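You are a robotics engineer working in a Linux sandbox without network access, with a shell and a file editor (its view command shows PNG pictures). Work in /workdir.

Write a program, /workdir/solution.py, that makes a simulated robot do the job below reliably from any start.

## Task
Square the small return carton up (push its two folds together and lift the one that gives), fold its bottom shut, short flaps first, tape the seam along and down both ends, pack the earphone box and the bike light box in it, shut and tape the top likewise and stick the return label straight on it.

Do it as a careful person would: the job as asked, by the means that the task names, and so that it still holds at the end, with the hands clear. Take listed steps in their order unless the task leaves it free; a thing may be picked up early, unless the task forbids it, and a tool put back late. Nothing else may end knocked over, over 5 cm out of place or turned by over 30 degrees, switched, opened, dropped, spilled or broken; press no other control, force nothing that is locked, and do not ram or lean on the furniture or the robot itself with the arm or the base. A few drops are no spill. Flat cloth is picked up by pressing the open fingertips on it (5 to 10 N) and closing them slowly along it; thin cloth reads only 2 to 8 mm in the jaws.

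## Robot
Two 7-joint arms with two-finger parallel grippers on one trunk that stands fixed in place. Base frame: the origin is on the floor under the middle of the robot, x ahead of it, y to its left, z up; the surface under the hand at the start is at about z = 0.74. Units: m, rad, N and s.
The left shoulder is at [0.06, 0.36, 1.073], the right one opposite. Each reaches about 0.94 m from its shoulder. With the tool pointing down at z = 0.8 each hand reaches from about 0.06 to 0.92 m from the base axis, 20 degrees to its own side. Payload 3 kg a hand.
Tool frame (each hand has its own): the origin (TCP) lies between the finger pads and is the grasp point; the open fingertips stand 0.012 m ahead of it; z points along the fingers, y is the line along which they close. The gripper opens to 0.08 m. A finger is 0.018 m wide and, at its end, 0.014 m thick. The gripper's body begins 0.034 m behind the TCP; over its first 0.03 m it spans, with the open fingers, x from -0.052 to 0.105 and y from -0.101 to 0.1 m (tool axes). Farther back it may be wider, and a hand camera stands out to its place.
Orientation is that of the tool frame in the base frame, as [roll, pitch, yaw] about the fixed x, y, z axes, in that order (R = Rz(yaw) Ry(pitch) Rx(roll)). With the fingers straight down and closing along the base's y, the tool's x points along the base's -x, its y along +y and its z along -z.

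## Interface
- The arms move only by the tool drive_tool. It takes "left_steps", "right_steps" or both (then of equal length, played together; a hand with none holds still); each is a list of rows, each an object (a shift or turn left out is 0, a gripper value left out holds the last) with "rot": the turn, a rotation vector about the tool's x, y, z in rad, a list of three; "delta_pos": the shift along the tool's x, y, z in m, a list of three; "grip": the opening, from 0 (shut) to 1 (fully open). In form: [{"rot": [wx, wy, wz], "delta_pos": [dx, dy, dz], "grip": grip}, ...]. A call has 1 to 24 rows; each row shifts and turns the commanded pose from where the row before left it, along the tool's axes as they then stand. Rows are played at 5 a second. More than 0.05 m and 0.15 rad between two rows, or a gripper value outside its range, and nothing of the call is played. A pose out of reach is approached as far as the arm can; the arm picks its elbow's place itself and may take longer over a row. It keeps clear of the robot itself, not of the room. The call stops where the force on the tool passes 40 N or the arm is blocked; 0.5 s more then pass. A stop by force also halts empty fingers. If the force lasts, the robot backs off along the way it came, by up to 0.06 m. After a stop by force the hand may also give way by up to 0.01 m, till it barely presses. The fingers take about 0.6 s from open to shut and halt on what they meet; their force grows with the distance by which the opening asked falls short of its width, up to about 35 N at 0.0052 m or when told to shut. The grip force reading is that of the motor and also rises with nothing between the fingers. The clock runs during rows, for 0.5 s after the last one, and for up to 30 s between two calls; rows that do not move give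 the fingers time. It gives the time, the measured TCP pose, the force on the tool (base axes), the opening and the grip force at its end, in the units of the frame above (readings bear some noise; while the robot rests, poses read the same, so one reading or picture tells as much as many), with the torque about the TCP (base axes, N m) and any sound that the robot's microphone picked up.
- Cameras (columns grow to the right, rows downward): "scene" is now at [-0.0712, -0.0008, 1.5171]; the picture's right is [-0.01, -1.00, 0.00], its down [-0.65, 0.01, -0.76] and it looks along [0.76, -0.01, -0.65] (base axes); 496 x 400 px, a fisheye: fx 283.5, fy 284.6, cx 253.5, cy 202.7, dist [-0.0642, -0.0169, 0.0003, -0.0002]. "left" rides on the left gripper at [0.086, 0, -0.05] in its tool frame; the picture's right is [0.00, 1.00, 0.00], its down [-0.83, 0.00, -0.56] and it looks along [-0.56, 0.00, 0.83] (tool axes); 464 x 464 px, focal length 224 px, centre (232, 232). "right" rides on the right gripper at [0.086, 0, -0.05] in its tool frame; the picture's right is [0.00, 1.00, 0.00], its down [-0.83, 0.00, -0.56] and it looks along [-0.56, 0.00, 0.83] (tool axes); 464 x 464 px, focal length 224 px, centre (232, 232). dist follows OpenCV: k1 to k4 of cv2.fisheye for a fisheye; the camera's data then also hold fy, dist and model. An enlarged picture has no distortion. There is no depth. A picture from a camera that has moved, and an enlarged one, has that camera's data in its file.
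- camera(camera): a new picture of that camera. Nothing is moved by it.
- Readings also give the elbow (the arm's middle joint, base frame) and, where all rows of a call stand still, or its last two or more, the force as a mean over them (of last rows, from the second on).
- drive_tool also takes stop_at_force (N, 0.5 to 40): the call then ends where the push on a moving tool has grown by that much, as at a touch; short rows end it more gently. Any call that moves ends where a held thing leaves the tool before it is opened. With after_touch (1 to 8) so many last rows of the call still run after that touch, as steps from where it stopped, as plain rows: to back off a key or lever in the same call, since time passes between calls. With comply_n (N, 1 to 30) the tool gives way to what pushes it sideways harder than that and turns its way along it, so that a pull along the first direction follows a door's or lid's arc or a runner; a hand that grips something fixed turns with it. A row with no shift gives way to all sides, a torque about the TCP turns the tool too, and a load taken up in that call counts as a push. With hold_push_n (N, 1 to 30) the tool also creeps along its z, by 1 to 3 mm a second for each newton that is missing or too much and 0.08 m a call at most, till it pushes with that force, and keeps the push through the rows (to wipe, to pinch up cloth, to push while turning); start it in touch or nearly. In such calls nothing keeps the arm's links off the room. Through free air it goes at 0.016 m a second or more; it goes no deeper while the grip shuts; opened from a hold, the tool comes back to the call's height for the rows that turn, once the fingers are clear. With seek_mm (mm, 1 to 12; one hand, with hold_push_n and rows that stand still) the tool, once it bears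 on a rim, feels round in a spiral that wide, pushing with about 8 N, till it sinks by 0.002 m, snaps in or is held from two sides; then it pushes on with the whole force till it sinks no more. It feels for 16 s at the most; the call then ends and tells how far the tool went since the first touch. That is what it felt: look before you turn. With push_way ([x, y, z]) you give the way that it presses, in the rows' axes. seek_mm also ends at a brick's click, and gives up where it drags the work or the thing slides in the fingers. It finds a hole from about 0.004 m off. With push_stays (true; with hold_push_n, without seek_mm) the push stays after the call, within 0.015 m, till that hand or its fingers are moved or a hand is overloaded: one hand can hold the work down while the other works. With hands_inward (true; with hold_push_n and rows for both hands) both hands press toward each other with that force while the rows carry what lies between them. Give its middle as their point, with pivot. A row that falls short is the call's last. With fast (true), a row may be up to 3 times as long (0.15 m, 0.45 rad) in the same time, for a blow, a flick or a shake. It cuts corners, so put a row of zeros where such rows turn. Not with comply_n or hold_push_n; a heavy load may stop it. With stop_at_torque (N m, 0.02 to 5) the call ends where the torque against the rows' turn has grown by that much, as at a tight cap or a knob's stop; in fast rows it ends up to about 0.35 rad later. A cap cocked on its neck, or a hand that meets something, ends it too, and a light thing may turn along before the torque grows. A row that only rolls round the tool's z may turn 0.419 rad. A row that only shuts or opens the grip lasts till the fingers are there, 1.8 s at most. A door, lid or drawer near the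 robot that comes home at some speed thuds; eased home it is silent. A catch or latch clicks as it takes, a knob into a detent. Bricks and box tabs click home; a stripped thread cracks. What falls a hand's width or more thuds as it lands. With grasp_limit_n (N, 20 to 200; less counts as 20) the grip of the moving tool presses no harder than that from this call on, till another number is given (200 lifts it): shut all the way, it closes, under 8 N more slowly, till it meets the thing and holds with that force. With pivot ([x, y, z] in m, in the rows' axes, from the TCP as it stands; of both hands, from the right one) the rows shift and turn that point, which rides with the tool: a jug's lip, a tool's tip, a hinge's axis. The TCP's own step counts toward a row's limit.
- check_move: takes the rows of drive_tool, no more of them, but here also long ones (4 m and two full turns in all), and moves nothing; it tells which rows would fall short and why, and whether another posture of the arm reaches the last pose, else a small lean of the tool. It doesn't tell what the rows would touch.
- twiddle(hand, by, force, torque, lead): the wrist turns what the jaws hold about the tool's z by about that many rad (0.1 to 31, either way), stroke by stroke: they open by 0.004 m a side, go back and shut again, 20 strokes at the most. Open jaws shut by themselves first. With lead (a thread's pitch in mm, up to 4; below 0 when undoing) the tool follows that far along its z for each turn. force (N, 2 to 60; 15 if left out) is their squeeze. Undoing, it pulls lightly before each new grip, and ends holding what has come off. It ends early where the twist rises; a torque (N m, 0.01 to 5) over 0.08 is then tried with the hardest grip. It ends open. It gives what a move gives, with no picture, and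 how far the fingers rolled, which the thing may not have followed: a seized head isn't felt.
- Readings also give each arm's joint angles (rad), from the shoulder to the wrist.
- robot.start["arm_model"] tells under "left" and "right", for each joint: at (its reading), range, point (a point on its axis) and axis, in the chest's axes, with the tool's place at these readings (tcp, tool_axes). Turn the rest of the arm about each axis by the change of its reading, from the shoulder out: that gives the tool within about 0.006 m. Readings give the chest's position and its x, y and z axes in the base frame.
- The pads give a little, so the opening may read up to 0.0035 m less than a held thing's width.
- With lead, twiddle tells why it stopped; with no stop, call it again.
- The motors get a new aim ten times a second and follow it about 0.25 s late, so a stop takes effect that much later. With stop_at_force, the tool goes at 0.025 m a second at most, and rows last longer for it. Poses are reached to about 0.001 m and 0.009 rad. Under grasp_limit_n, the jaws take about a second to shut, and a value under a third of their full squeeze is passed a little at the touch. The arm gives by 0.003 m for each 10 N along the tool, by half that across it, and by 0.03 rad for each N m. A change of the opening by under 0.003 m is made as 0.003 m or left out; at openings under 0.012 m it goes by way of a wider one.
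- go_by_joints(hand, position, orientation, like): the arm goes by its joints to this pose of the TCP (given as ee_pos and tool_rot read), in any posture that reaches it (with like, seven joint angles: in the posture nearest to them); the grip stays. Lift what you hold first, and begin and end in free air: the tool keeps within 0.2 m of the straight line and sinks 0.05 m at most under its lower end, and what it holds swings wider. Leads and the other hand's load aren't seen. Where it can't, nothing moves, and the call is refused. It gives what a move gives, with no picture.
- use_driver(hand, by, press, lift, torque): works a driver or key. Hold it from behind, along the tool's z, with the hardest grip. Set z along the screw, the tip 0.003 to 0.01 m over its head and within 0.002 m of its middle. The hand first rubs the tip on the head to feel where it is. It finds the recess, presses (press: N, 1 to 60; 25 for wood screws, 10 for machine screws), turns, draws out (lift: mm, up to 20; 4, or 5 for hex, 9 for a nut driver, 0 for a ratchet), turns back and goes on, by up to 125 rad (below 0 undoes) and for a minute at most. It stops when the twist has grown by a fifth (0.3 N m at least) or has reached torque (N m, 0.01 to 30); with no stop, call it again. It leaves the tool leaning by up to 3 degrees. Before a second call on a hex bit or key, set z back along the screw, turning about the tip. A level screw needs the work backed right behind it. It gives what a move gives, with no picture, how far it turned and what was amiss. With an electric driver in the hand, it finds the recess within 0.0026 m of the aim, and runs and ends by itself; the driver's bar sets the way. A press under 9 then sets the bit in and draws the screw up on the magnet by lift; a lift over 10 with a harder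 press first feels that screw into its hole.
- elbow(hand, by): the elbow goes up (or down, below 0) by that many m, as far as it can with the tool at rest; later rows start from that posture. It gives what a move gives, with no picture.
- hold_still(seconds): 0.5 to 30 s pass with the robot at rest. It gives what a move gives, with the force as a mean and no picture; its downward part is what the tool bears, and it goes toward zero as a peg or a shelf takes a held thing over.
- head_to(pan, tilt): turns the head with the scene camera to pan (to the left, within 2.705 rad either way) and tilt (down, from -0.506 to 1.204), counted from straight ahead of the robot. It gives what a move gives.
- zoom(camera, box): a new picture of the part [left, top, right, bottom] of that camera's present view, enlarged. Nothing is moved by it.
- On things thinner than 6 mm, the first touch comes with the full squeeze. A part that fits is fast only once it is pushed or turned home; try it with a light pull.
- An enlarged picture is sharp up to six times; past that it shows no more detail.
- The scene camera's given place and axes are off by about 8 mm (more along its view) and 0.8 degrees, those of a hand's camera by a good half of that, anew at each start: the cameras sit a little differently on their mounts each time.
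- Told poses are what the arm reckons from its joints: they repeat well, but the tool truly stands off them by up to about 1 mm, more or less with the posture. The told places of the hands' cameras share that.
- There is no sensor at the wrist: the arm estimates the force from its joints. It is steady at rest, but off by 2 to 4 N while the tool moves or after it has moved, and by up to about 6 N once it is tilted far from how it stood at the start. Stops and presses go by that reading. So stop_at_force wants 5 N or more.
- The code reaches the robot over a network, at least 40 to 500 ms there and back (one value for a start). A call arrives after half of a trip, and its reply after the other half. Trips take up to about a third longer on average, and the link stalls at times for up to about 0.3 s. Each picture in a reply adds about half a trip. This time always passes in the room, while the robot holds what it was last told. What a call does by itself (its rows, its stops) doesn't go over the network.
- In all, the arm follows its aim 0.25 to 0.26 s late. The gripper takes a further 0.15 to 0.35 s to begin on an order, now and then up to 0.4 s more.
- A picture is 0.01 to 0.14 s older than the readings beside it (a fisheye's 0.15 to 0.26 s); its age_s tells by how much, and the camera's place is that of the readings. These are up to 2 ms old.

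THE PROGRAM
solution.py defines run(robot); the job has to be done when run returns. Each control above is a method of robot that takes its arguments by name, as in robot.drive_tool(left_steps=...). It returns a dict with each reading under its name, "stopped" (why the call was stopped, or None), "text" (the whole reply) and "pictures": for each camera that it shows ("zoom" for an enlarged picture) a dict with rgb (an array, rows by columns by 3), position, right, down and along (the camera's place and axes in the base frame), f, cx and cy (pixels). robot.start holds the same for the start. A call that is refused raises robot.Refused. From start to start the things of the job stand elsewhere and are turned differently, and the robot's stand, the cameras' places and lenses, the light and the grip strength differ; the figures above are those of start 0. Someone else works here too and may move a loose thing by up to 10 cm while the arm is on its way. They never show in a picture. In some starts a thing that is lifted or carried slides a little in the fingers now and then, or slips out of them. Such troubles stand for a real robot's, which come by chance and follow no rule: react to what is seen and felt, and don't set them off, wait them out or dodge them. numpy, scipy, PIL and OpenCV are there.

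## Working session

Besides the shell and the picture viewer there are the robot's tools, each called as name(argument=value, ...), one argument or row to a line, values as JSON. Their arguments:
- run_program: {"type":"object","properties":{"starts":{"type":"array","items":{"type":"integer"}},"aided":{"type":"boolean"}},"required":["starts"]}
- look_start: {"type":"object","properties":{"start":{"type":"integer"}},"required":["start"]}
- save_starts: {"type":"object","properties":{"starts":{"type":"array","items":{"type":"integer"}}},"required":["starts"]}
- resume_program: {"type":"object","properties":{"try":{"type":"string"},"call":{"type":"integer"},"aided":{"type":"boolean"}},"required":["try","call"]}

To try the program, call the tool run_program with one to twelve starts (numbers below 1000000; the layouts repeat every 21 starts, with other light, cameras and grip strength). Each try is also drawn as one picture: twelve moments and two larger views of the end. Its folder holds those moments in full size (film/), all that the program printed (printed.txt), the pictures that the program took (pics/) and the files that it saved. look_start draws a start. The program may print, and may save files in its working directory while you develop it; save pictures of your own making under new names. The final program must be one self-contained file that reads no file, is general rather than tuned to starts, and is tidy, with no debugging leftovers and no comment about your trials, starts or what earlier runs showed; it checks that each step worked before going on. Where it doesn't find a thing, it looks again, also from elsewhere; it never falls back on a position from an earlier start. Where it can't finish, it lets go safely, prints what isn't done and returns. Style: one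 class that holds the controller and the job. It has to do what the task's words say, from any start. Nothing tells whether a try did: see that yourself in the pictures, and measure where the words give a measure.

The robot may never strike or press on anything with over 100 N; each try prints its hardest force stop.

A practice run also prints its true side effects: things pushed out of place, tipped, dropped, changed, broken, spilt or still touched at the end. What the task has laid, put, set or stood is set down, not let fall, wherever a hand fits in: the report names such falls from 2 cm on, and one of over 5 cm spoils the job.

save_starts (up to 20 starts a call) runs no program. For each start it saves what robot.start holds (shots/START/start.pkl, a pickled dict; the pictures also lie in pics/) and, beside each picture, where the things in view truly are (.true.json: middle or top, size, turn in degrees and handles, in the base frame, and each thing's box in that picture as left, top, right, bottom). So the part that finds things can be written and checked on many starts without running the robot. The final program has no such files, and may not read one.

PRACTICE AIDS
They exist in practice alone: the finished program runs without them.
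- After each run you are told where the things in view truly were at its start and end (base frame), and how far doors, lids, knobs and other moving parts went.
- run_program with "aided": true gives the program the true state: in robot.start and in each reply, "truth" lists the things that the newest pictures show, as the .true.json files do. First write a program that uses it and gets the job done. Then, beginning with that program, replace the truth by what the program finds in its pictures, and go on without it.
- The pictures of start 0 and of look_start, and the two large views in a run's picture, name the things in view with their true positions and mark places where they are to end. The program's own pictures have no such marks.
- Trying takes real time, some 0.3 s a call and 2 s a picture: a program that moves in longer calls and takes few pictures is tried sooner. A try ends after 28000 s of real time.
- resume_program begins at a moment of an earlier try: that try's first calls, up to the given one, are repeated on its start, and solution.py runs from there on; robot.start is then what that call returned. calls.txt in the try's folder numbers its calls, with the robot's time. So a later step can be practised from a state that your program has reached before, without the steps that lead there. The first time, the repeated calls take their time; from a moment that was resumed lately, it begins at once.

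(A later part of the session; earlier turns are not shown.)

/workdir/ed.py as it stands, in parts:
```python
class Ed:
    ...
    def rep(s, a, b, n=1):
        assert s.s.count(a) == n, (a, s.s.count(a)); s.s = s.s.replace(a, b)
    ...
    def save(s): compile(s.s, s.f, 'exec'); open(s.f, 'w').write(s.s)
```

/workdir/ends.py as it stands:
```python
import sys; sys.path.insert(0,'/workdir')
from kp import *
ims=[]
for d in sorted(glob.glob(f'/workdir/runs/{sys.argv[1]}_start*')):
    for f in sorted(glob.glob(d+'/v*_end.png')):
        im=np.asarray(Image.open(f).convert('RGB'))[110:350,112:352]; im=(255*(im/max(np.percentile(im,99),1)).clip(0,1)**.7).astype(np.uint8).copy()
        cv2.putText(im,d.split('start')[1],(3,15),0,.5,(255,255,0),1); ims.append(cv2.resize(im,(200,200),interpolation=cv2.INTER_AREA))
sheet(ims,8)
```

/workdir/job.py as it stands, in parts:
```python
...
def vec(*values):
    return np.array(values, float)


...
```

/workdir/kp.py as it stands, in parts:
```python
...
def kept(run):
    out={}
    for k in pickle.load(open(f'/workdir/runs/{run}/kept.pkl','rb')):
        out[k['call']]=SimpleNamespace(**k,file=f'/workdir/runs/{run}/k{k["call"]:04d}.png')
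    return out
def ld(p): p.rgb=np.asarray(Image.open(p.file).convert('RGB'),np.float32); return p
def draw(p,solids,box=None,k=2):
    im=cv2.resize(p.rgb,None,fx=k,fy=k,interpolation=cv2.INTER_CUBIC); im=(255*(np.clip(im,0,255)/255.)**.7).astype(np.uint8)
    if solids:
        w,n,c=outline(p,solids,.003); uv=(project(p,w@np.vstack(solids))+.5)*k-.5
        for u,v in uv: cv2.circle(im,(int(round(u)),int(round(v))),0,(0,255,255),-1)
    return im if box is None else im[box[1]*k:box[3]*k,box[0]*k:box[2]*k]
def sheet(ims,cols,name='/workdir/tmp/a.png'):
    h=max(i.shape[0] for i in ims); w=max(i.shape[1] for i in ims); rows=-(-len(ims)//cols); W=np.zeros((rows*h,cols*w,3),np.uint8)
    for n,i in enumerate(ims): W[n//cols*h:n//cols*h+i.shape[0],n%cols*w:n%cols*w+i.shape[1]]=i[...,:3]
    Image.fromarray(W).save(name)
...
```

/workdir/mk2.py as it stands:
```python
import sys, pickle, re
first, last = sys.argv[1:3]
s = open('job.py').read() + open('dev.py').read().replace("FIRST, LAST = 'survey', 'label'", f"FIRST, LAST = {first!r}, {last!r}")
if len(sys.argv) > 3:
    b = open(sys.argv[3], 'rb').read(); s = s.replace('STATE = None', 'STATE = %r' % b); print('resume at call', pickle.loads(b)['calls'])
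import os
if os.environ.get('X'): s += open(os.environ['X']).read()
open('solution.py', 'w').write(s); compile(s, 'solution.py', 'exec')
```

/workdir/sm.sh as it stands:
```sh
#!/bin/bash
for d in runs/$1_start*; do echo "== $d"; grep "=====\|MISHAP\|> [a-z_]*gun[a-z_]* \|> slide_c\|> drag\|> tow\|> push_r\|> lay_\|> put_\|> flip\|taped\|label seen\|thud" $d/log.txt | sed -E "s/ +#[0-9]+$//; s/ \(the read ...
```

```bash
cd /workdir && python3 -c "
import sys; sys.path.insert(0,'/workdir')
from kp import *
K=kept('081_start14')
sheet([draw(ld(K[c]),None,(90,90,374,374),2) for c in (300,303)],2)
"; grep -n "roll\|press\|packed\|taped" runs/081_start14/log.txt | cut -c1-150 | tail -50
```

```text
8:[413 #174] press 0.0010 3.9: l e[ 1.5 -0.8  6.3] F[-1. -2. 17.] w78.4 r e[-0.4  0.6  3.1] F[0. 0. 4.] w21.8
9:[415 #175] press 0.0026 9.6: l e[ 1.5 -0.8  6.3] F[-1. -2. 17.] w78.4 r e[-0.5  0.7  4.8] F[ 0.  0. 10.] w21.8
10:[417 #176] roll [ 0.08   0.014 -4.   ] 0.0026 11.0 heard: rip: l e[ 1.5 -0.8  6.3] F[-1. -2. 17.] w78.4 r e[0.4 0.2 4.7] F[-1.  0. 11.] w21.8
11:[419 #177] roll [ 0.055  0.014 -8.   ] 0.0019 7.6 heard: rip: l e[ 1.5 -0.8  6.3] F[-1. -2. 17.] w78.4 r e[0.3 0.8 3.5] F[-0.  2.  8.] w21.8
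12:[430 #182] press 0.0020 7.1: l e[ 0.6 -1.1  5.7] F[-4. -2. 16.] w79.9 r e[-0.   0.8  3.5] F[-3.  0.  7.] w21.8
13:[434 #183] roll [ 0.023  0.014 -3.707] 0.0020 6.4 heard: rip: l e[ 0.7 -0.8  5.7] F[-4. -2. 16.] w79.9 r e[0.2 0.5 3.6] F[-1. -1.  7.] w21.8
14:[437 #184] roll [-0.009  0.014  0.587] 0.0024 7.8 heard: rip, rip: l e[ 0.6 -0.7  5.7] F[-3. -2. 16.] w79.9 r e[0.7 0.4 4.2] F[-0.  0.  8.] w21.8
15:[441 #185] roll [-0.042  0.014  4.88 ] 0.0024 9.4 heard: rip, rip: l e[ 0.7 -0.7  5.7] F[-3. -2. 16.] w79.9 r e[0.9 0.6 4.5] F[ 2. -0. 10.] w21.8
16:[444 #186] roll [-0.074  0.014  6.   ] 0.0021 9.5 heard: rip: l e[ 0.7 -0.7  5.7] F[-3. -2. 16.] w79.9 r e[1.3 0.5 3.9] F[-0. -0. 10.] w21.8
17:[447 #187] roll [-0.106  0.014  6.   ] 0.0017 7.8 heard: rip: l e[ 0.7 -0.7  5.7] F[-3. -2. 16.] w79.9 r e[0.3 0.4 3.6] F[1. 1. 8.] w21.8
18:[470 #192] press 0.0017 4.3: l e[ 1.7 -0.2  5.7] F[ 1. -2. 15.] w79.9 r e[-2.6 -0.7  0.2] F[-7. -1.  0.] w21.8
19:[472 #193] press 0.0026 6.0: l e[2.1 0.1 5.7] F[ 2. -2. 15.] w79.9 r e[-3.  -1.   0.4] F[-9. -1.  1.] w21.8
20:[474 #194] roll [ -0.124  -0.033 104.   ] 0.0026 6.3 heard: rip: l e[2.2 0.  5.8] F[ 2. -2. 15.] w79.9 r e[-2.7 -0.5 -0.1] F[-9.  1.  1.] w21.8
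21:[477 #195] roll [ -0.124  -0.056 104.   ] 0.0027 5.4 heard: rip: l e[2.2 0.  5.8] F[ 2. -2. 15.] w79.9 r e[-2.5 -0.5 -0.2] F[-8.  0.  0.] w21.8
34:[527 #217] packed? near end [1.3 1.4 1.5]: r e[ 0.8 -0.5 -0.1] F[-0. -0.  2.] w79.9
35:[527 #217] taped ['near end', 'seam']:
58:[651 #264] press 0.0010 8.9: l e[0.3 0.5 5.8] F[-3. -1.  7.] w79.9 r e[0.5 0.6 4.6] F[-0. -2.  8.] w21.8
59:[655 #265] roll [-0.063  0.014  6.   ] 0.0010 9.9 : l e[0.3 0.4 5.8] F[-3. -1.  7.] w79.9 r e[0.2 1.2 4.7] F[-0. -1. 10.] w21.8
60:[658 #266] roll [-0.106  0.014  6.   ] 0.0005 7.4 : l e[0.3 0.4 5.8] F[-3. -1.  7.] w79.9 r e[0.8 0.4 4.2] F[-0.  1.  7.] w21.8
61:[682 #271] press 0.0007 4.8: l e[1.1 0.5 5.7] F[ 0. -1.  7.] w79.9 r e[-2.5 -0.5  0.4] F[-7. -1. -1.] w21.8
62:[683 #272] press 0.0014 6.0: l e[1.4 0.4 5.8] F[ 1. -2.  7.] w79.9 r e[-2.8 -0.6 -0.1] F[-8. -1. -0.] w21.8
63:[686 #273] roll [ -0.124  -0.033 104.   ] 0.0014 2.2 : l e[1.5 0.3 5.8] F[ 1. -2.  7.] w79.9 r e[-2.5 -0.5  0.7] F[-4.  0.  1.] w21.8
64:[692 #276] roll [ -0.124  -0.033 104.   ] 0.0034 6.2 : l e[1.9 0.3 5.9] F[ 4. -2.  6.] w79.9 r e[-2.6 -0.4  0.4] F[-8. -0.  2.] w21.8
65:[699 #279] roll [ -0.124  -0.033 104.   ] 0.0054 3.7 heard: rip: l e[2.1 0.4 5.9] F[ 4. -3.  6.] w79.9 r e[-2.2 -0.9  0. ] F[-6. -2. -1.] w21.8
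66:[701 #280] roll [ -0.124  -0.056 104.   ] 0.0061 5.4 heard: rip: l e[2.1 0.4 5.9] F[ 5. -2.  6.] w79.9 r e[-2.5 -1.3  0. ] F[-8. -1.  0.] w21.8
79:[747 #300] packed? far end [1.6 1.7 1.8]: r e[ 0.   0.4 -1.3] F[-1. -1.  1.] w79.9
81:[755 #303] packed? near end [1.3 1.3 1.5]: r e[-0.  -0.2 -0.6] F[-1. -0.  1.] w79.9
82:[755 #303] taped ['far end', 'near end', 'seam']:
```

View /workdir/tmp/a.png

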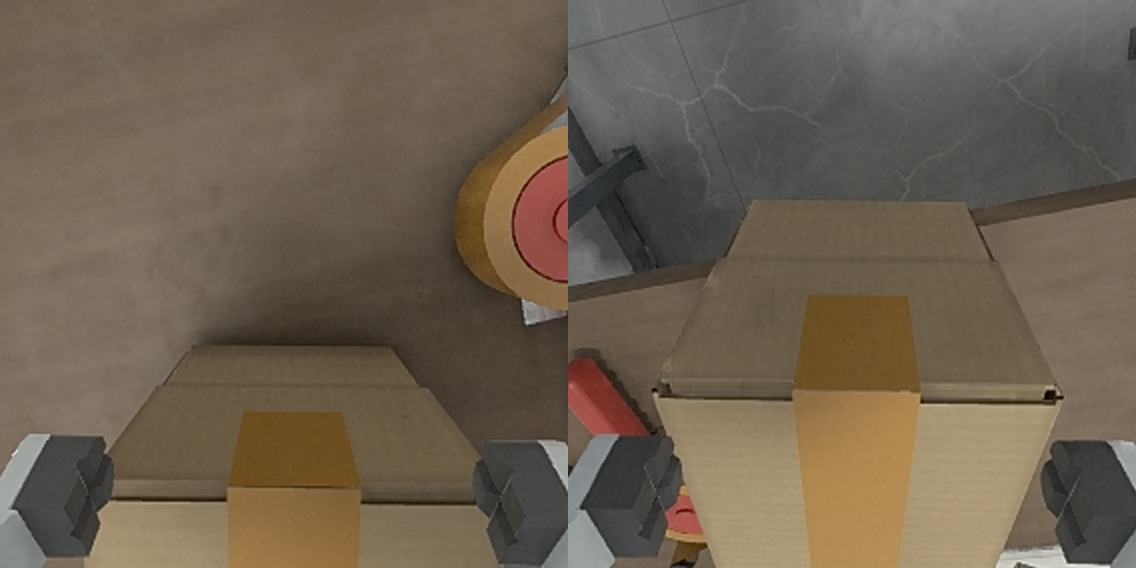

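```bash
cd /workdir && python3 - <<'E'
import sys; sys.path.insert(0,'/workdir')
from ed import Ed
e=Ed()
e.rep("vec(1, 0), 6.5, depth, 3) is None","vec(1, 0), 6.5, depth, 5) is None")
e.save()
E
cp job.py tmp/job_082.py; python3 mk2.py survey label; cat ed.py; cat final.py
```

```text
class Ed:
    def __init__(s, f='/workdir/job.py'): s.f = f; s.s = open(f).read()
    def rep(s, a, b, n=1):
        assert s.s.count(a) == n, (a, s.s.count(a)); s.s = s.s.replace(a, b)
    def cut(s, a, b, new):
        assert s.s.count(a) == 1, (a, s.s.count(a)); i = s.s.index(a); j = s.s.index(b, i); s.s = s.s[:i] + new + s.s[j:]
    def save(s): compile(s.s, s.f, 'exec'); open(s.f, 'w').write(s.s)
# builds the final solution.py from job.py: strips the report hooks
import re
s = open('job.py').read()
s = s.replace("    def report(self, what):\n        pass\n\n", "")
s = ''.join(l for l in s.splitlines(True) if 'self.report(' not in l)
assert 'report' not in s
open('solution.py', 'w').write(s); compile(s, 'solution.py', 'exec'); print(len(s.splitlines()), 'lines')
```

run_program(
  starts=[4,6,14,11,17,1],
  aided=true,
)

```text
start 4: the program ran to its end; ended at 1293 s after 608 calls; force stops 0; side effects: none; picture: runs/082_start4/film.png
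truly, at the start (base frame, m): small return carton middle [0.655, 0.216, 0.742], turned -69.0 degrees; earphone box middle [0.607, 0.414, 0.757], turned -32.0 degrees; small return carton inside top [0.615, 0.2, 0.818], turned -69.0 degrees; bike light box middle [0.798, 0.469, 0.76], turned -116.0 degrees; return label middle [0.718, -0.36, 0.815], turned -64.0 degrees; small return carton back bottom flap middle [0.629, 0.045, 0.751], turned to 0.0 degrees (shut 90.0, open 0.0); small return carton right bottom flap middle [0.646, 0.013, 0.744], turned to -0.0 degrees (shut 90.0, open 0.0); small return carton back wall middle [0.709, 0.076, 0.751], turned to 178.0 degrees (shut 90.0, open 0.0); red tape gun middle [0.738, -0.129, 0.769], turned -5.0 degrees; small return carton front bottom flap middle [0.574, 0.184, 0.742], turned to 0.0 degrees (shut 90.0, open 0.0); small return carton left bottom flap middle [0.565, 0.218, 0.748], turned to 0.0 degrees (shut 90.0, open 0.0); small return carton left wall middle [0.642, 0.248, 0.748], turned to 2.0 degrees (shut 90.0, open 0.0); small return carton back top flap middle [0.79, 0.108, 0.751], turned to 0.0 degrees (shut 90.0, open 0.0); label feeder middle [0.748, -0.346, 0.777], turned -64.0 degrees; small return carton left top flap middle [0.719, 0.278, 0.748], turned to 0.0 degrees (shut 90.0, open 0.0)
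truly, at the end (base frame, m): small return carton middle [0.648, 0.164, 0.79], turned -14.0 degrees; return label middle [0.638, 0.126, 0.84], turned -104.0 degrees; small return carton left top flap middle [0.56, 0.108, 0.834], turned to 89.7 degrees (shut 90.0, open 0.0); small return carton front top flap middle [0.638, 0.127, 0.838], turned to 90.0 degrees (shut 90.0, open 0.0); small return carton left wall middle [0.523, 0.116, 0.79], turned to 88.1 degrees (shut 90.0, open 0.0); small return carton back top flap middle [0.624, 0.051, 0.838], turned to 90.0 degrees (shut 90.0, open 0.0); small return carton right top flap middle [0.703, 0.07, 0.834], turned to 89.7 degrees (shut 90.0, open 0.0)
truly, parts that move: small return carton back bottom flap turns from 90 (shut) to 0 (open) degrees: 0 at the start, -2.6 to 90.3 on the way, 90 at the end; small return carton right bottom flap turns from 90 (shut) to 0 (open) degrees: -0 at the start, -0.1 to 114.1 on the way, 89.7 at the end; small return carton back wall turns from 90 (shut) to 0 (open) degrees: 178 at the start, 45 to 178 on the way, 91.9 at the end; small return carton front bottom flap turns from 90 (shut) to 0 (open) degrees: 0 at the start, -1.7 to 90.3 on the way, 90 at the end; small return carton left bottom flap turns from 90 (shut) to 0 (open) degrees: 0 at the start, 0 to 118.9 on the way, 89.7 at the end; small return carton left wall turns from 90 (shut) to 0 (open) degrees: 2 at the start, 2 to 135 on the way, 88.1 at the end; small return carton back top flap turns from 90 (shut) to 0 (open) degrees: 0 at the start, -52.2 to 90.3 on the way, 90 at the end; small return carton left top flap turns from 90 (shut) to 0 (open) degrees: 0 at the start, -0.8 to 117.9 on the way, 89.7 at the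 end
DONE up to label

start 6: the program ran to its end; ended at 1342 s after 610 calls; force stops 0; side effects: none; picture: runs/082_start6/film.png
truly, at the start (base frame, m): small return carton middle [0.665, 0.09, 0.742], turned -88.0 degrees; earphone box middle [0.635, 0.386, 0.757], turned -146.0 degrees; small return carton inside top [0.623, 0.089, 0.818], turned -88.0 degrees; bike light box middle [0.781, 0.327, 0.76], turned 105.0 degrees; return label middle [0.628, -0.476, 0.815], turned -55.0 degrees; small return carton back bottom flap middle [0.584, -0.062, 0.751], turned to 0.0 degrees (shut 90.0, open 0.0); red tape gun middle [0.715, -0.246, 0.769], turned 9.0 degrees; small return carton back wall middle [0.67, -0.06, 0.751], turned to 178.0 degrees (shut 90.0, open 0.0); small return carton left bottom flap middle [0.582, 0.123, 0.748], turned to 0.0 degrees (shut 90.0, open 0.0); small return carton back top flap middle [0.756, -0.057, 0.751], turned to 0.0 degrees (shut 90.0, open 0.0); small return carton left wall middle [0.664, 0.125, 0.748], turned to 2.0 degrees (shut 90.0, open 0.0); small return carton front bottom flap middle [0.579, 0.087, 0.742], turned to 0.0 degrees (shut 90.0, open 0.0); label feeder middle [0.655, -0.457, 0.777], turned -55.0 degrees; small return carton left top flap middle [0.747, 0.128, 0.748], turned to 0.0 degrees (shut 90.0, open 0.0); small return carton front top flap middle [0.752, 0.093, 0.742], turned to 0.0 degrees (shut 90.0, open 0.0)
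truly, at the end (base frame, m): small return carton middle [0.663, 0.074, 0.79], turned -21.0 degrees; return label middle [0.65, 0.039, 0.84], turned -110.0 degrees; small return carton left top flap middle [0.57, 0.029, 0.834], turned to 89.7 degrees (shut 90.0, open 0.0); small return carton back top flap middle [0.627, -0.035, 0.838], turned to 90.0 degrees (shut 90.0, open 0.0); small return carton front top flap middle [0.65, 0.039, 0.838], turned to 90.0 degrees (shut 90.0, open 0.0); label feeder middle [0.655, -0.457, 0.777], turned -55.0 degrees
truly, parts that move: small return carton back bottom flap turns from 90 (shut) to 0 (open) degrees: 0 at the start, -2.9 to 90.3 on the way, 89.9 at the end; small return carton back wall turns from 90 (shut) to 0 (open) degrees: 178 at the start, 45 to 178 on the way, 91.9 at the end; small return carton left bottom flap turns from 90 (shut) to 0 (open) degrees: 0 at the start, 0 to 121.2 on the way, 89.7 at the end; small return carton back top flap turns from 90 (shut) to 0 (open) degrees: 0 at the start, -53.1 to 90.3 on the way, 90 at the end; small return carton left wall turns from 90 (shut) to 0 (open) degrees: 2 at the start, 2 to 135 on the way, 88.1 at the end; small return carton front bottom flap turns from 90 (shut) to 0 (open) degrees: 0 at the start, -1.9 to 90.3 on the way, 89.9 at the end; small return carton left top flap turns from 90 (shut) to 0 (open) degrees: 0 at the start, -0.3 to 121.4 on the way, 89.7 at the end; small return carton front top flap turns from 90 (shut) to 0 (open) degrees: 0 at the start, -52.2 to 90.3 on the way, 90 at the end
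DONE up to label

start 14: the program ran to its end; ended at 1576 s after 629 calls; force stops 0; side effects: none; picture: runs/082_start14/film.png
truly, at the start (base frame, m): small return carton middle [0.745, 0.155, 0.742], turned -90.0 degrees; earphone box middle [0.687, 0.331, 0.757], turned -177.0 degrees; small return carton inside top [0.703, 0.155, 0.818], turned -90.0 degrees; bike light box middle [0.838, 0.404, 0.76], turned -166.0 degrees; return label middle [0.788, -0.375, 0.815], turned -90.0 degrees; small return carton right bottom flap middle [0.663, -0.03, 0.744], turned to -0.0 degrees (shut 90.0, open 0.0); small return carton back bottom flap middle [0.659, 0.005, 0.751], turned to 0.0 degrees (shut 90.0, open 0.0); small return carton left bottom flap middle [0.663, 0.19, 0.748], turned to 0.0 degrees (shut 90.0, open 0.0); small return carton front bottom flap middle [0.659, 0.155, 0.742], turned to 0.0 degrees (shut 90.0, open 0.0); red tape gun middle [0.769, -0.212, 0.769], turned 0.0 degrees; small return carton back wall middle [0.745, 0.005, 0.751], turned to 178.0 degrees (shut 90.0, open 0.0); small return carton left wall middle [0.745, 0.19, 0.748], turned to 2.0 degrees (shut 90.0, open 0.0); small return carton left top flap middle [0.827, 0.19, 0.748], turned to 0.0 degrees (shut 90.0, open 0.0); small return carton back top flap middle [0.831, 0.005, 0.751], turned to 0.0 degrees (shut 90.0, open 0.0)
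truly, at the end (base frame, m): small return carton middle [0.644, 0.113, 0.79], turned -19.0 degrees; return label middle [0.63, 0.077, 0.84], turned -109.0 degrees; small return carton left top flap middle [0.552, 0.065, 0.834], turned to 89.7 degrees (shut 90.0, open 0.0); small return carton front top flap middle [0.632, 0.077, 0.838], turned to 90.1 degrees (shut 90.0, open 0.0); small return carton left wall middle [0.516, 0.076, 0.79], turned to 88.2 degrees (shut 90.0, open 0.0)
truly, parts that move: small return carton right bottom flap turns from 90 (shut) to 0 (open) degrees: -0 at the start, -0.5 to 114.9 on the way, 89.7 at the end; small return carton back bottom flap turns from 90 (shut) to 0 (open) degrees: 0 at the start, -2.1 to 90.3 on the way, 89.9 at the end; small return carton left bottom flap turns from 90 (shut) to 0 (open) degrees: 0 at the start, 0 to 122.3 on the way, 89.7 at the end; small return carton front bottom flap turns from 90 (shut) to 0 (open) degrees: 0 at the start, 0 to 90.3 on the way, 89.9 at the end; small return carton back wall turns from 90 (shut) to 0 (open) degrees: 178 at the start, 45 to 178 on the way, 91.8 at the end; small return carton left wall turns from 90 (shut) to 0 (open) degrees: 2 at the start, 2 to 135 on the way, 88.2 at the end; small return carton left top flap turns from 90 (shut) to 0 (open) degrees: 0 at the start, -0.5 to 117.3 on the way, 89.7 at the end; small return carton back top flap turns from 90 (shut) to 0 (open) degrees: 0 at the start, -52.5 to 90.3 on the way, 89.9 at the end
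DONE up to label

start 11: the program ran to its end; ended at 1464 s after 601 calls; force stops 0; side effects: none; picture: runs/082_start11/film.png
truly, at the start (base frame, m): earphone box middle [0.714, 0.309, 0.757], turned 180.0 degrees; small return carton inside top [0.653, 0.105, 0.818], turned -90.0 degrees; bike light box middle [0.806, 0.388, 0.76], turned -151.0 degrees; return label middle [0.715, -0.417, 0.815], turned -117.0 degrees; small return carton back bottom flap middle [0.609, -0.044, 0.751], turned to 0.0 degrees (shut 90.0, open 0.0); red tape gun middle [0.722, -0.214, 0.769], turned -1.0 degrees; small return carton back wall middle [0.695, -0.044, 0.751], turned to 178.0 degrees (shut 90.0, open 0.0); small return carton back top flap middle [0.781, -0.045, 0.751], turned to 0.0 degrees (shut 90.0, open 0.0); small return carton front bottom flap middle [0.609, 0.105, 0.742], turned to 0.0 degrees (shut 90.0, open 0.0); small return carton left bottom flap middle [0.612, 0.141, 0.748], turned to 0.0 degrees (shut 90.0, open 0.0); label feeder middle [0.745, -0.432, 0.777], turned -117.0 degrees; small return carton left wall middle [0.695, 0.141, 0.748], turned to 2.0 degrees (shut 90.0, open 0.0); small return carton front top flap middle [0.781, 0.105, 0.742], turned to 0.0 degrees (shut 90.0, open 0.0); small return carton left top flap middle [0.777, 0.14, 0.748], turned to 0.0 degrees (shut 90.0, open 0.0)
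truly, at the end (base frame, m): small return carton middle [0.66, 0.091, 0.79], turned -20.0 degrees; return label middle [0.647, 0.053, 0.84], turned -110.0 degrees; small return carton left top flap middle [0.567, 0.044, 0.834], turned to 89.7 degrees (shut 90.0, open 0.0); small return carton front top flap middle [0.647, 0.055, 0.838], turned to 89.7 degrees (shut 90.0, open 0.0); small return carton left wall middle [0.531, 0.056, 0.79], turned to 88.1 degrees (shut 90.0, open 0.0); small return carton back top flap middle [0.625, -0.02, 0.838], turned to 89.9 degrees (shut 90.0, open 0.0)
truly, parts that move: small return carton back bottom flap turns from 90 (shut) to 0 (open) degrees: 0 at the start, -2.1 to 90.3 on the way, 89.9 at the end; small return carton back wall turns from 90 (shut) to 0 (open) degrees: 178 at the start, 45 to 178 on the way, 91.9 at the end; small return carton back top flap turns from 90 (shut) to 0 (open) degrees: 0 at the start, -52.5 to 90.3 on the way, 89.9 at the end; small return carton front bottom flap turns from 90 (shut) to 0 (open) degrees: 0 at the start, 0 to 90.3 on the way, 89.9 at the end; small return carton left bottom flap turns from 90 (shut) to 0 (open) degrees: 0 at the start, -0.3 to 122.4 on the way, 89.7 at the end; small return carton left wall turns from 90 (shut) to 0 (open) degrees: 2 at the start, 2 to 135 on the way, 88.1 at the end; small return carton front top flap turns from 90 (shut) to 0 (open) degrees: 0 at the start, -51.2 to 89.9 on the way, 89.7 at the end; small return carton left top flap turns from 90 (shut) to 0 (open) degrees: 0 at the start, -0.3 to 117.9 on the way, 89.7 at the end
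DONE up to label

start 17: the program ran to its end; ended at 1347 s after 599 calls; force stops 0; side effects: none; picture: runs/082_start17/film.png
truly, at the start (base frame, m): earphone box middle [0.776, 0.382, 0.757], turned -17.0 degrees; small return carton inside top [0.658, 0.199, 0.818], turned -104.0 degrees; bike light box middle [0.662, 0.381, 0.76], turned 41.0 degrees; return label middle [0.664, -0.439, 0.815], turned -104.0 degrees; small return carton back bottom flap middle [0.579, 0.063, 0.751], turned to 0.0 degrees (shut 90.0, open 0.0); small return carton left bottom flap middle [0.627, 0.242, 0.748], turned to 0.0 degrees (shut 90.0, open 0.0); small return carton front bottom flap middle [0.615, 0.209, 0.742], turned to 0.0 degrees (shut 90.0, open 0.0); small return carton back wall middle [0.663, 0.043, 0.751], turned to 178.0 degrees (shut 90.0, open 0.0); small return carton left wall middle [0.707, 0.223, 0.748], turned to 2.0 degrees (shut 90.0, open 0.0); small return carton back top flap middle [0.747, 0.023, 0.751], turned to 0.0 degrees (shut 90.0, open 0.0); small return carton left top flap middle [0.787, 0.203, 0.748], turned to 0.0 degrees (shut 90.0, open 0.0); small return carton front top flap middle [0.782, 0.168, 0.742], turned to 0.0 degrees (shut 90.0, open 0.0)
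truly, at the end (base frame, m): small return carton middle [0.666, 0.085, 0.79], turned -21.0 degrees; return label middle [0.653, 0.048, 0.84], turned -111.0 degrees; small return carton left top flap middle [0.573, 0.04, 0.834], turned to 89.7 degrees (shut 90.0, open 0.0); small return carton front top flap middle [0.652, 0.049, 0.838], turned to 89.9 degrees (shut 90.0, open 0.0); small return carton back top flap middle [0.629, -0.025, 0.838], turned to 89.9 degrees (shut 90.0, open 0.0); small return carton left wall middle [0.536, 0.052, 0.79], turned to 87.9 degrees (shut 90.0, open 0.0)
truly, parts that move: small return carton back bottom flap turns from 90 (shut) to 0 (open) degrees: 0 at the start, -2.1 to 90.3 on the way, 89.9 at the end; small return carton left bottom flap turns from 90 (shut) to 0 (open) degrees: 0 at the start, 0 to 123.1 on the way, 89.7 at the end; small return carton front bottom flap turns from 90 (shut) to 0 (open) degrees: 0 at the start, -0.7 to 90.3 on the way, 89.9 at the end; small return carton back wall turns from 90 (shut) to 0 (open) degrees: 178 at the start, 45 to 178 on the way, 92.1 at the end; small return carton left wall turns from 90 (shut) to 0 (open) degrees: 2 at the start, 2 to 135 on the way, 87.9 at the end; small return carton back top flap turns from 90 (shut) to 0 (open) degrees: 0 at the start, -52.4 to 90.1 on the way, 89.9 at the end; small return carton left top flap turns from 90 (shut) to 0 (open) degrees: 0 at the start, -1.4 to 118.2 on the way, 89.7 at the end; small return carton front top flap turns from 90 (shut) to 0 (open) degrees: 0 at the start, -51.7 to 90.3 on the way, 89.9 at the end
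DONE up to label

start 1: the program ran to its end; ended at 1556 s after 705 calls; force stops 1, the hardest at 40 N; side effects: none; picture: runs/082_start1/film.png
truly, at the start (base frame, m): small return carton middle [0.658, 0.227, 0.742], turned -62.0 degrees; earphone box middle [0.612, 0.441, 0.757], turned 65.0 degrees; small return carton inside top [0.621, 0.207, 0.818], turned -62.0 degrees; bike light box middle [0.643, 0.555, 0.76], turned -48.0 degrees; return label middle [0.635, -0.325, 0.815], turned -113.0 degrees; small return carton back bottom flap middle [0.653, 0.055, 0.751], turned to 0.0 degrees (shut 90.0, open 0.0); small return carton left bottom flap middle [0.569, 0.219, 0.748], turned to 0.0 degrees (shut 90.0, open 0.0); small return carton left wall middle [0.642, 0.258, 0.748], turned to 2.0 degrees (shut 90.0, open 0.0); small return carton front bottom flap middle [0.582, 0.187, 0.742], turned to 0.0 degrees (shut 90.0, open 0.0); small return carton back wall middle [0.729, 0.095, 0.751], turned to 178.0 degrees (shut 90.0, open 0.0); small return carton left top flap middle [0.714, 0.297, 0.748], turned to 0.0 degrees (shut 90.0, open 0.0); small return carton back top flap middle [0.805, 0.136, 0.751], turned to 0.0 degrees (shut 90.0, open 0.0); small return carton front top flap middle [0.734, 0.268, 0.742], turned to 0.0 degrees (shut 90.0, open 0.0)
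truly, at the end (base frame, m): small return carton middle [0.646, 0.144, 0.79], turned -13.0 degrees; return label middle [0.637, 0.105, 0.84], turned -102.0 degrees; small return carton left top flap middle [0.56, 0.086, 0.834], turned to 89.7 degrees (shut 90.0, open 0.0); small return carton front top flap middle [0.637, 0.106, 0.838], turned to 90.0 degrees (shut 90.0, open 0.0); label feeder middle [0.665, -0.338, 0.777], turned -113.0 degrees; small return carton left wall middle [0.523, 0.093, 0.79], turned to 87.8 degrees (shut 90.0, open 0.0); small return carton back top flap middle [0.626, 0.03, 0.838], turned to 89.9 degrees (shut 90.0, open 0.0)
truly, parts that move: small return carton back bottom flap turns from 90 (shut) to 0 (open) degrees: 0 at the start, -2.2 to 90.3 on the way, 90 at the end; small return carton left bottom flap turns from 90 (shut) to 0 (open) degrees: 0 at the start, -0.2 to 121.7 on the way, 89.7 at the end; small return carton left wall turns from 90 (shut) to 0 (open) degrees: 2 at the start, 2 to 135 on the way, 87.8 at the end; small return carton front bottom flap turns from 90 (shut) to 0 (open) degrees: 0 at the start, 0 to 90.3 on the way, 90 at the end; small return carton back wall turns from 90 (shut) to 0 (open) degrees: 178 at the start, 45 to 178 on the way, 92.2 at the end; small return carton left top flap turns from 90 (shut) to 0 (open) degrees: 0 at the start, -1.1 to 111.2 on the way, 89.7 at the end; small return carton back top flap turns from 90 (shut) to 0 (open) degrees: 0 at the start, -51.8 to 90.1 on the way, 89.9 at the end; small return carton front top flap turns from 90 (shut) to 0 (open) degrees: 0 at the start, -52.2 to 90.1 on the way, 90 at the end
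Mishap: stopped in row 12 (right hand): the arm was blocked (forearm on something outside); the commanded pose is now the measured one
Mishap: stopped in row 5 (left hand): the held thing left the tool; the commanded pose is now the measured one
Mishap: stopped in row 4 (left hand): the held thing left the tool; the commanded pose is now the measured one
Mishap: stopped in row 20 (right hand): the held thing left the tool; the commanded pose is now the measured one
Mishap: stopped in row 6 (right hand): the force on the tool passed its limit at 40 N (the readings are from after the stop); the commanded pose is now the measured one
Mishap: stopped in row 6 (right hand): the held thing left the tool; the commanded pose is now the measured one
DONE up to label
```

```bash
cd /workdir; ./sm.sh 082; python3 ends.py 082; grep -n -B6 -A6 "blocked" runs/082_start1/log.txt | cut -c1-220
```

```text
== runs/082_start1
|survey;|clear;|square;|stand;|fold1;|tape1;lay_strip;TAPED;MISHAP (right hand): the arm was blocked (forearm on something outside) [search, park, move];slide_carton;|turn;slide_carton;flip;|pack;put_box_in (earphone box,);put_box_in (bike light box,);306 heard: thud;MISHAP (left hand): SLIP [put_box_in];put_box_in (bike light box,);332 heard: thud;MISHAP (left hand): SLIP [put_box_in];put_box_in (bike light box,);|fold2;|tape2;lay_strip;MISHAP (right hand): SLIP [lay_strip, take_gun];taped []:;slide_carton;drag_gun;drag_gun;MISHAP (right hand): the force on the tool passed its limit at 40 N [drag_gun];drag_gun;turn_gun_over;drag_gun;slide_carton;lay_strip;MISHAP (right hand): SLIP [lay_strip, take_gun];taped []:;lay_strip;TAPED;|label;label seen [-4.8 0.5] 0.4 0.94: true [-3.7 -2. -3. ] 0.2;label seen [-4.7 0.5] 0.5 0.92: true [-3.7 -2. -3. ] 0.2;
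== runs/082_start11
|survey;|clear;|square;|stand;|fold1;|tape1;lay_strip;taped [near end, seam]:;push_round (92,);push_round (np.float64(89.03216575011608),);lay_strip;TAPED;|turn;flip;|pack;put_box_in (earphone box,);put_box_in (bike light box,);|fold2;|tape2;lay_strip;taped [near end, seam]:;push_round (92,);push_round (np.float64(82.39787483532116),);lay_strip;TAPED;|label;label seen [-3.7 0.3] 0.4 1.00: true [-2.8 -2. -3. ] -0.0;label seen [-3.6 0.3] 0.5 1.00: true [-2.8 -1.9 -3. ] 0.0;
== runs/082_start14
|survey;|clear;|square;|stand;|fold1;|tape1;lay_strip;taped [near end, seam]:;push_round (92,);push_round (92,);drag_carton (np.float64(0.02083858684416406),);lay_strip;TAPED;|turn;flip;|pack;put_box_in (earphone box,);put_box_in (bike light box,);|fold2;|tape2;lay_strip;taped [near end, seam]:;push_round (92,);push_round (np.float64(80.35476171454633),);lay_strip;TAPED;|label;label seen [-5.2 1.1] 0.0 0.92: true [-2.2 -1.2 -3. ] -0.2;label seen [-5.1 1. ] 0.2 0.92: true [-2.1 -0.9 -3. ] -0.1;
== runs/082_start17
|survey;|clear;|square;|stand;|fold1;|tape1;lay_strip;taped [near end, seam]:;push_round (92,);push_round (np.float64(87.92326547286532),);lay_strip;TAPED;|turn;flip;|pack;put_box_in (earphone box,);put_box_in (bike light box,);|fold2;|tape2;lay_strip;taped [near end, seam]:;push_round (92,);push_round (np.float64(80.39716866533527),);lay_strip;TAPED;|label;label seen [-3.5 1.5] 0.7 0.93: true [-3.1 -3. -3. ] 0.1;label seen [-3.6 1.4] 0.8 0.99: true [-3.6 -2.9 -3. ] 0.3;
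== runs/082_start4
|survey;|clear;|square;|stand;|fold1;|tape1;lay_strip;taped [near end, seam]:;push_round (92,);push_round (np.float64(90.38415169326103),);lay_strip;TAPED;|turn;flip;|pack;put_box_in (earphone box,);put_box_in (bike light box,);|fold2;|tape2;lay_strip;taped [near end, seam]:;push_round (92,);push_round (np.float64(82.82068271212847),);lay_strip;TAPED;|label;label seen [-4.4 1.3] 0.2 1.00: true [-3.1 -0.5 -3. ] -0.2;label seen [-4.5 1.4] 0.2 1.00: true [-3.1 -0.8 -3. ] -0.2;
== runs/082_start6
|survey;|clear;|square;|stand;|fold1;|tape1;lay_strip;taped [near end, seam]:;push_round (92,);push_round (np.float64(90.7472847074259),);lay_strip;TAPED;|turn;flip;|pack;put_box_in (earphone box,);put_box_in (bike light box,);|fold2;|tape2;lay_strip;taped [near end, seam]:;push_round (92,);push_round (np.float64(82.79999892944919),);lay_strip;TAPED;|label;label seen [-5.2 1.5] 1.0 0.94: true [-3. -1.1 -3. ] 0.3;label seen [-5.1 1.7] 1.1 0.94: true [-2.5 0. -3. ] 0.4;
98-  > view_end (1,) #196
99-[449 #200] packed? far end [1.6 1.7 1.8]: r e[-0.7 -0.8  1.2] F[-1. -1. -0.] w80.0
100-  > view_end (-1,) #200
101-[458 #204] packed? near end [1.2 1.2 1.3]: r e[-0.2 -1.6  1.1] F[ 2.  1. -1.] w80.0
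102-[458 #204] taped ['far end', 'near end', 'seam']:
103-  > search ('tape gun',) #204
104:   !! 205 stopped in row 12 (right hand): the arm was blocked (forearm on something outside); the commanded pose is now the measured one
105:   !! MISHAP stopped in row 12 (right hand): the arm was blocked (forearm on something outside); the commanded pose is now the measured one ['search', 'park', 'move']
106-  > slide_carton  #208
107-[474 #211] between the hands: l e[ 0.6  1.9 -0.1] F[-0.  7.  1.] w79.7 r e[ 0.2 -3.1 -0.7] F[-1. -9.  2.] w80.0
108-  > park ('left', 'right') #214
109-  > view_carton (130,) #217
110-[493 #220] match 0.90 2.6 ('bottom up', (90, 90, 90, 90)):
111-[493 #220] found carton: (0.652 0.196 -13.1) | bb=90.2 fb=90.3 lb=90 lw=87.4 rb=90 | d[-1.5 -1.8] -0.3
```

View /workdir/tmp/a.png

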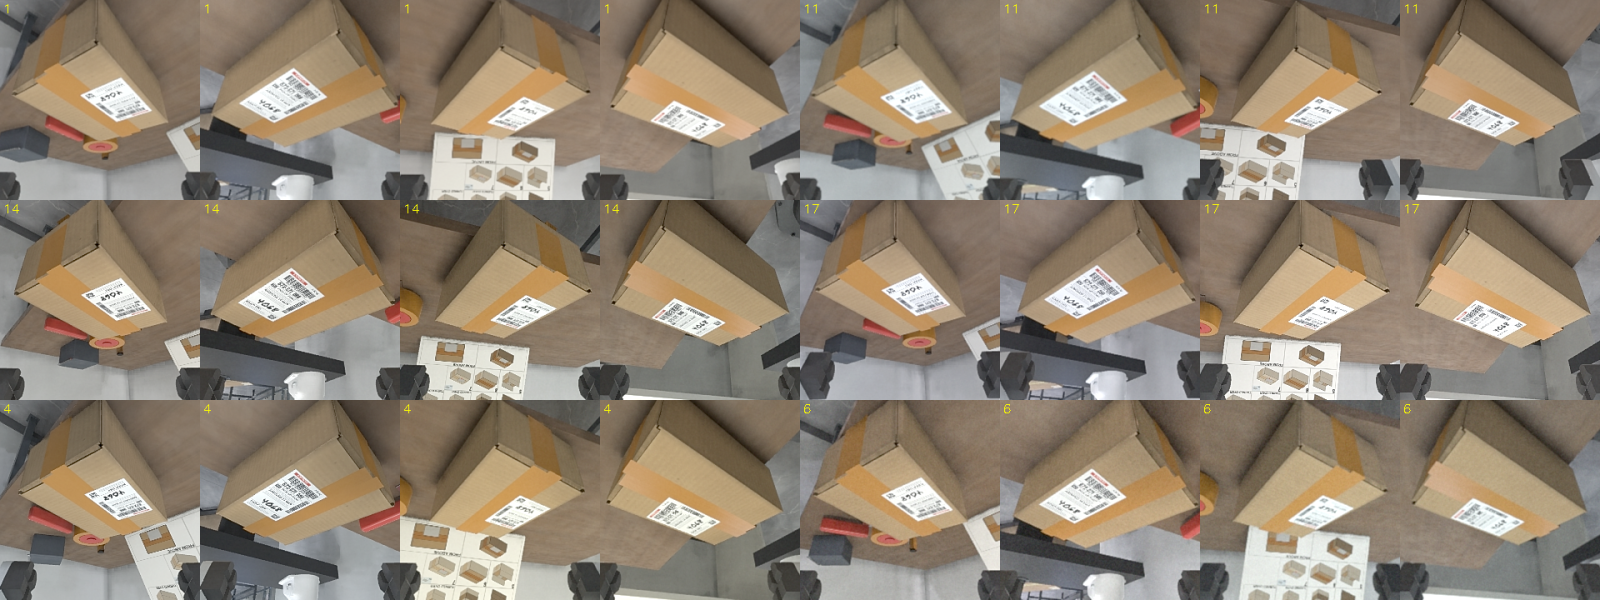

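```bash
cd /workdir; sed -n 193,209p runs/082_start1/calls.txt | cut -c1-160; grep -n "" runs/082_start1/text.txt | head -30 | cut -c1-200; cat el.sh; cat kin.py | head -60
```

```text
193 436.9 s go_by_joints
194 439.9 s drive_tool
195 440.1 s camera
196 440.6 s camera
197 443.7 s drive_tool
198 444.7 s go_by_joints
199 449.4 s drive_tool
200 449.6 s camera
201 450.8 s go_by_joints
202 454.2 s drive_tool
203 457.5 s drive_tool
204 457.7 s camera
205 461.2 s drive_tool
206 462.2 s drive_tool
207 463.7 s drive_tool
208 465.4 s go_by_joints
209 469.5 s drive_tool
1:### 1 drive_tool {'left_steps': 11, 'right_steps': 11} 
2: clock: 2.8
3:left_ee_pos: [0.5001, 0.3001, 1.1597]
4:left_tool_rot: [3.142, 0.0, -3.14]
5:left_ft_force: [-1.0, -0.7, 0.4]
6:left_mean force: [-0.8, -0.8, 0.64]
7:left_torque: [0.16, -0.04, 0.1]
8:left_grip_width: 0.08
9:left_finger_force: 0.1
10:left_joint angles: [-0.072, -0.37, 0.18, 2.225, 0.066, 1.283, 0.079]
11:left_elbow: [0.022, 0.343, 1.3969]
12:right_ee_pos: [0.4996, -0.301, 1.1599]
13:right_tool_rot: [-3.141, 0.0, 3.141]
14:right_ft_force: [-1.2, 1.2, -0.3]
15:right_mean force: [-1.41, 1.12, 0.24]
16:right_torque: [-0.15, -0.02, -0.03]
17:right_grip_width: 0.08
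18:right_finger_force: 0.0
19:right_joint angles: [0.332, -0.372, -0.173, 2.225, -0.065, 1.283, 0.188]
20:right_elbow: [0.0281, -0.386, 1.3971]
21:left joints allow a turn about the tool's z of: [3.84, -2.094]
22:right joints allow a turn about the tool's z of: [1.92, -4.712]
23:chest position: [0.0, -0.0002, 1.073]
24:chest axes: [[1.0, -0.0001, 0.0], [0.0001, 1.0, 0.0001], [0.0, -0.0001, 1.0]]
25:head pan, tilt: [-0.213, 0.471]
26:### 2 camera {'camera': 'left'} 
27: taken
28:### 3 camera {'camera': 'right'} 
29: taken
30:### 4 camera {'camera': 'left'} 
#!/bin/bash
# el.sh RUN FROM TO [hand]
H=${4:-right}
awk -v a=$2 -v b=$3 -v H=$H '/^###/{c=$2;k=$3;seen=0} $0~H"_ee_pos"{p=$2$3$4} $0~H"_joint"{j=$3$4$5$6$7$8$9} $0~H"_elbow"{if(c>=a&&c<=b&&j!=lj){print c,substr(k,1,5),p,"el",$2$3$4,j};lj=j}' runs/$1/text.txt
import numpy as np, pickle
from scipy.spatial.transform import Rotation as Rot
from scipy.optimize import least_squares
from base import *
S=pickle.load(open('/workdir/shots/0/start.pkl','rb'))
M={h:{k:np.array(v,float) for k,v in S['arm_model'][h].items()} for h in HANDS}
CH=V(0,0,1.073)
def rod(a,t):
    K=np.array([[0,-a[2],a[1]],[a[2],0,-a[0]],[-a[1],a[0],0]]); return np.eye(3)+np.sin(t)*K+(1-np.cos(t))*K@K
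def fk(h,q,full=False):
    m=M[h]; R=np.eye(3); t=np.zeros(3); pts=[]; ax=[]
    for i in range(7):
        a=m['axis'][i]/np.linalg.norm(m['axis'][i]); p=m['point'][i]
        pts.append(R@p+t+CH); ax.append(R@a)
        Ri=rod(a,q[i]-m['at'][i]); t=t+R@(p-Ri@p); R=R@Ri
    p=R@m['tcp']+t+CH; Rt=R@m['tool_axes'].T
    return (p,Rt,np.array(pts),np.array(ax)) if full else (p,Rt)
def ik(h,p,R,q0,it=150,center=0.02):
    lo,hi=M[h]['range'][:,0],M[h]['range'][:,1]; q=np.array(q0,float)
    for k in range(it):
        pc,Rc,pts,ax=fk(h,q,True)
        e=np.r_[p-pc,0.3*Rot.from_matrix(R@Rc.T).as_rotvec()]
        if np.linalg.norm(e)<2e-4 and k>5: break
        J=np.vstack([np.cross(ax,pc-pts).T,0.3*ax.T])
        Jp=J.T@np.linalg.inv(J@J.T+1e-4*np.eye(6))
        g=-(np.clip(0.35-(hi-q),0,None)-np.clip(0.35-(q-lo),0,None))
        dq=Jp@e+(np.eye(7)-Jp@J)@g*0.5
        dq*=min(1,0.25/max(1e-9,abs(dq).max()))
        q=np.clip(q+dq,lo,hi)
    pc,Rc=fk(h,q); err=np.linalg.norm(np.r_[p-pc,0.3*Rot.from_matrix(R@Rc.T).as_rotvec()])
    return q,err,min((hi-q).min(),(q-lo).min())
HOME={'left':V(0.04,-0.46,0,2.6,0,1.0,0.03),'right':V(0.13,-0.29,0,2.44,0,1.0,0.13)}
def reach(h,p,R,q0=None,n=8):
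    q=HOME[h] if q0 is None else q0
    p0,R0=fk(h,q); rv=Rot.from_matrix(R0.T@R).as_rotvec()
    for s in np.linspace(0,1,n+1)[1:]:
        q,err,mg=ik(h,p0+(np.array(p)-p0)*s,R0@Rot.from_rotvec(rv*s).as_matrix(),q,it=40 if s<1 else 200)
    return q,err,mg
if __name__=='__main__':
    print(fk('right',[0.1,0.77,0,1.25,0.01,1.28,0.1],True)[:3])
    print(fk('right',[0,0,0,0,0,0,0],True))
    print(fk('left',[0,0,0,0,0,0,0],True))
```

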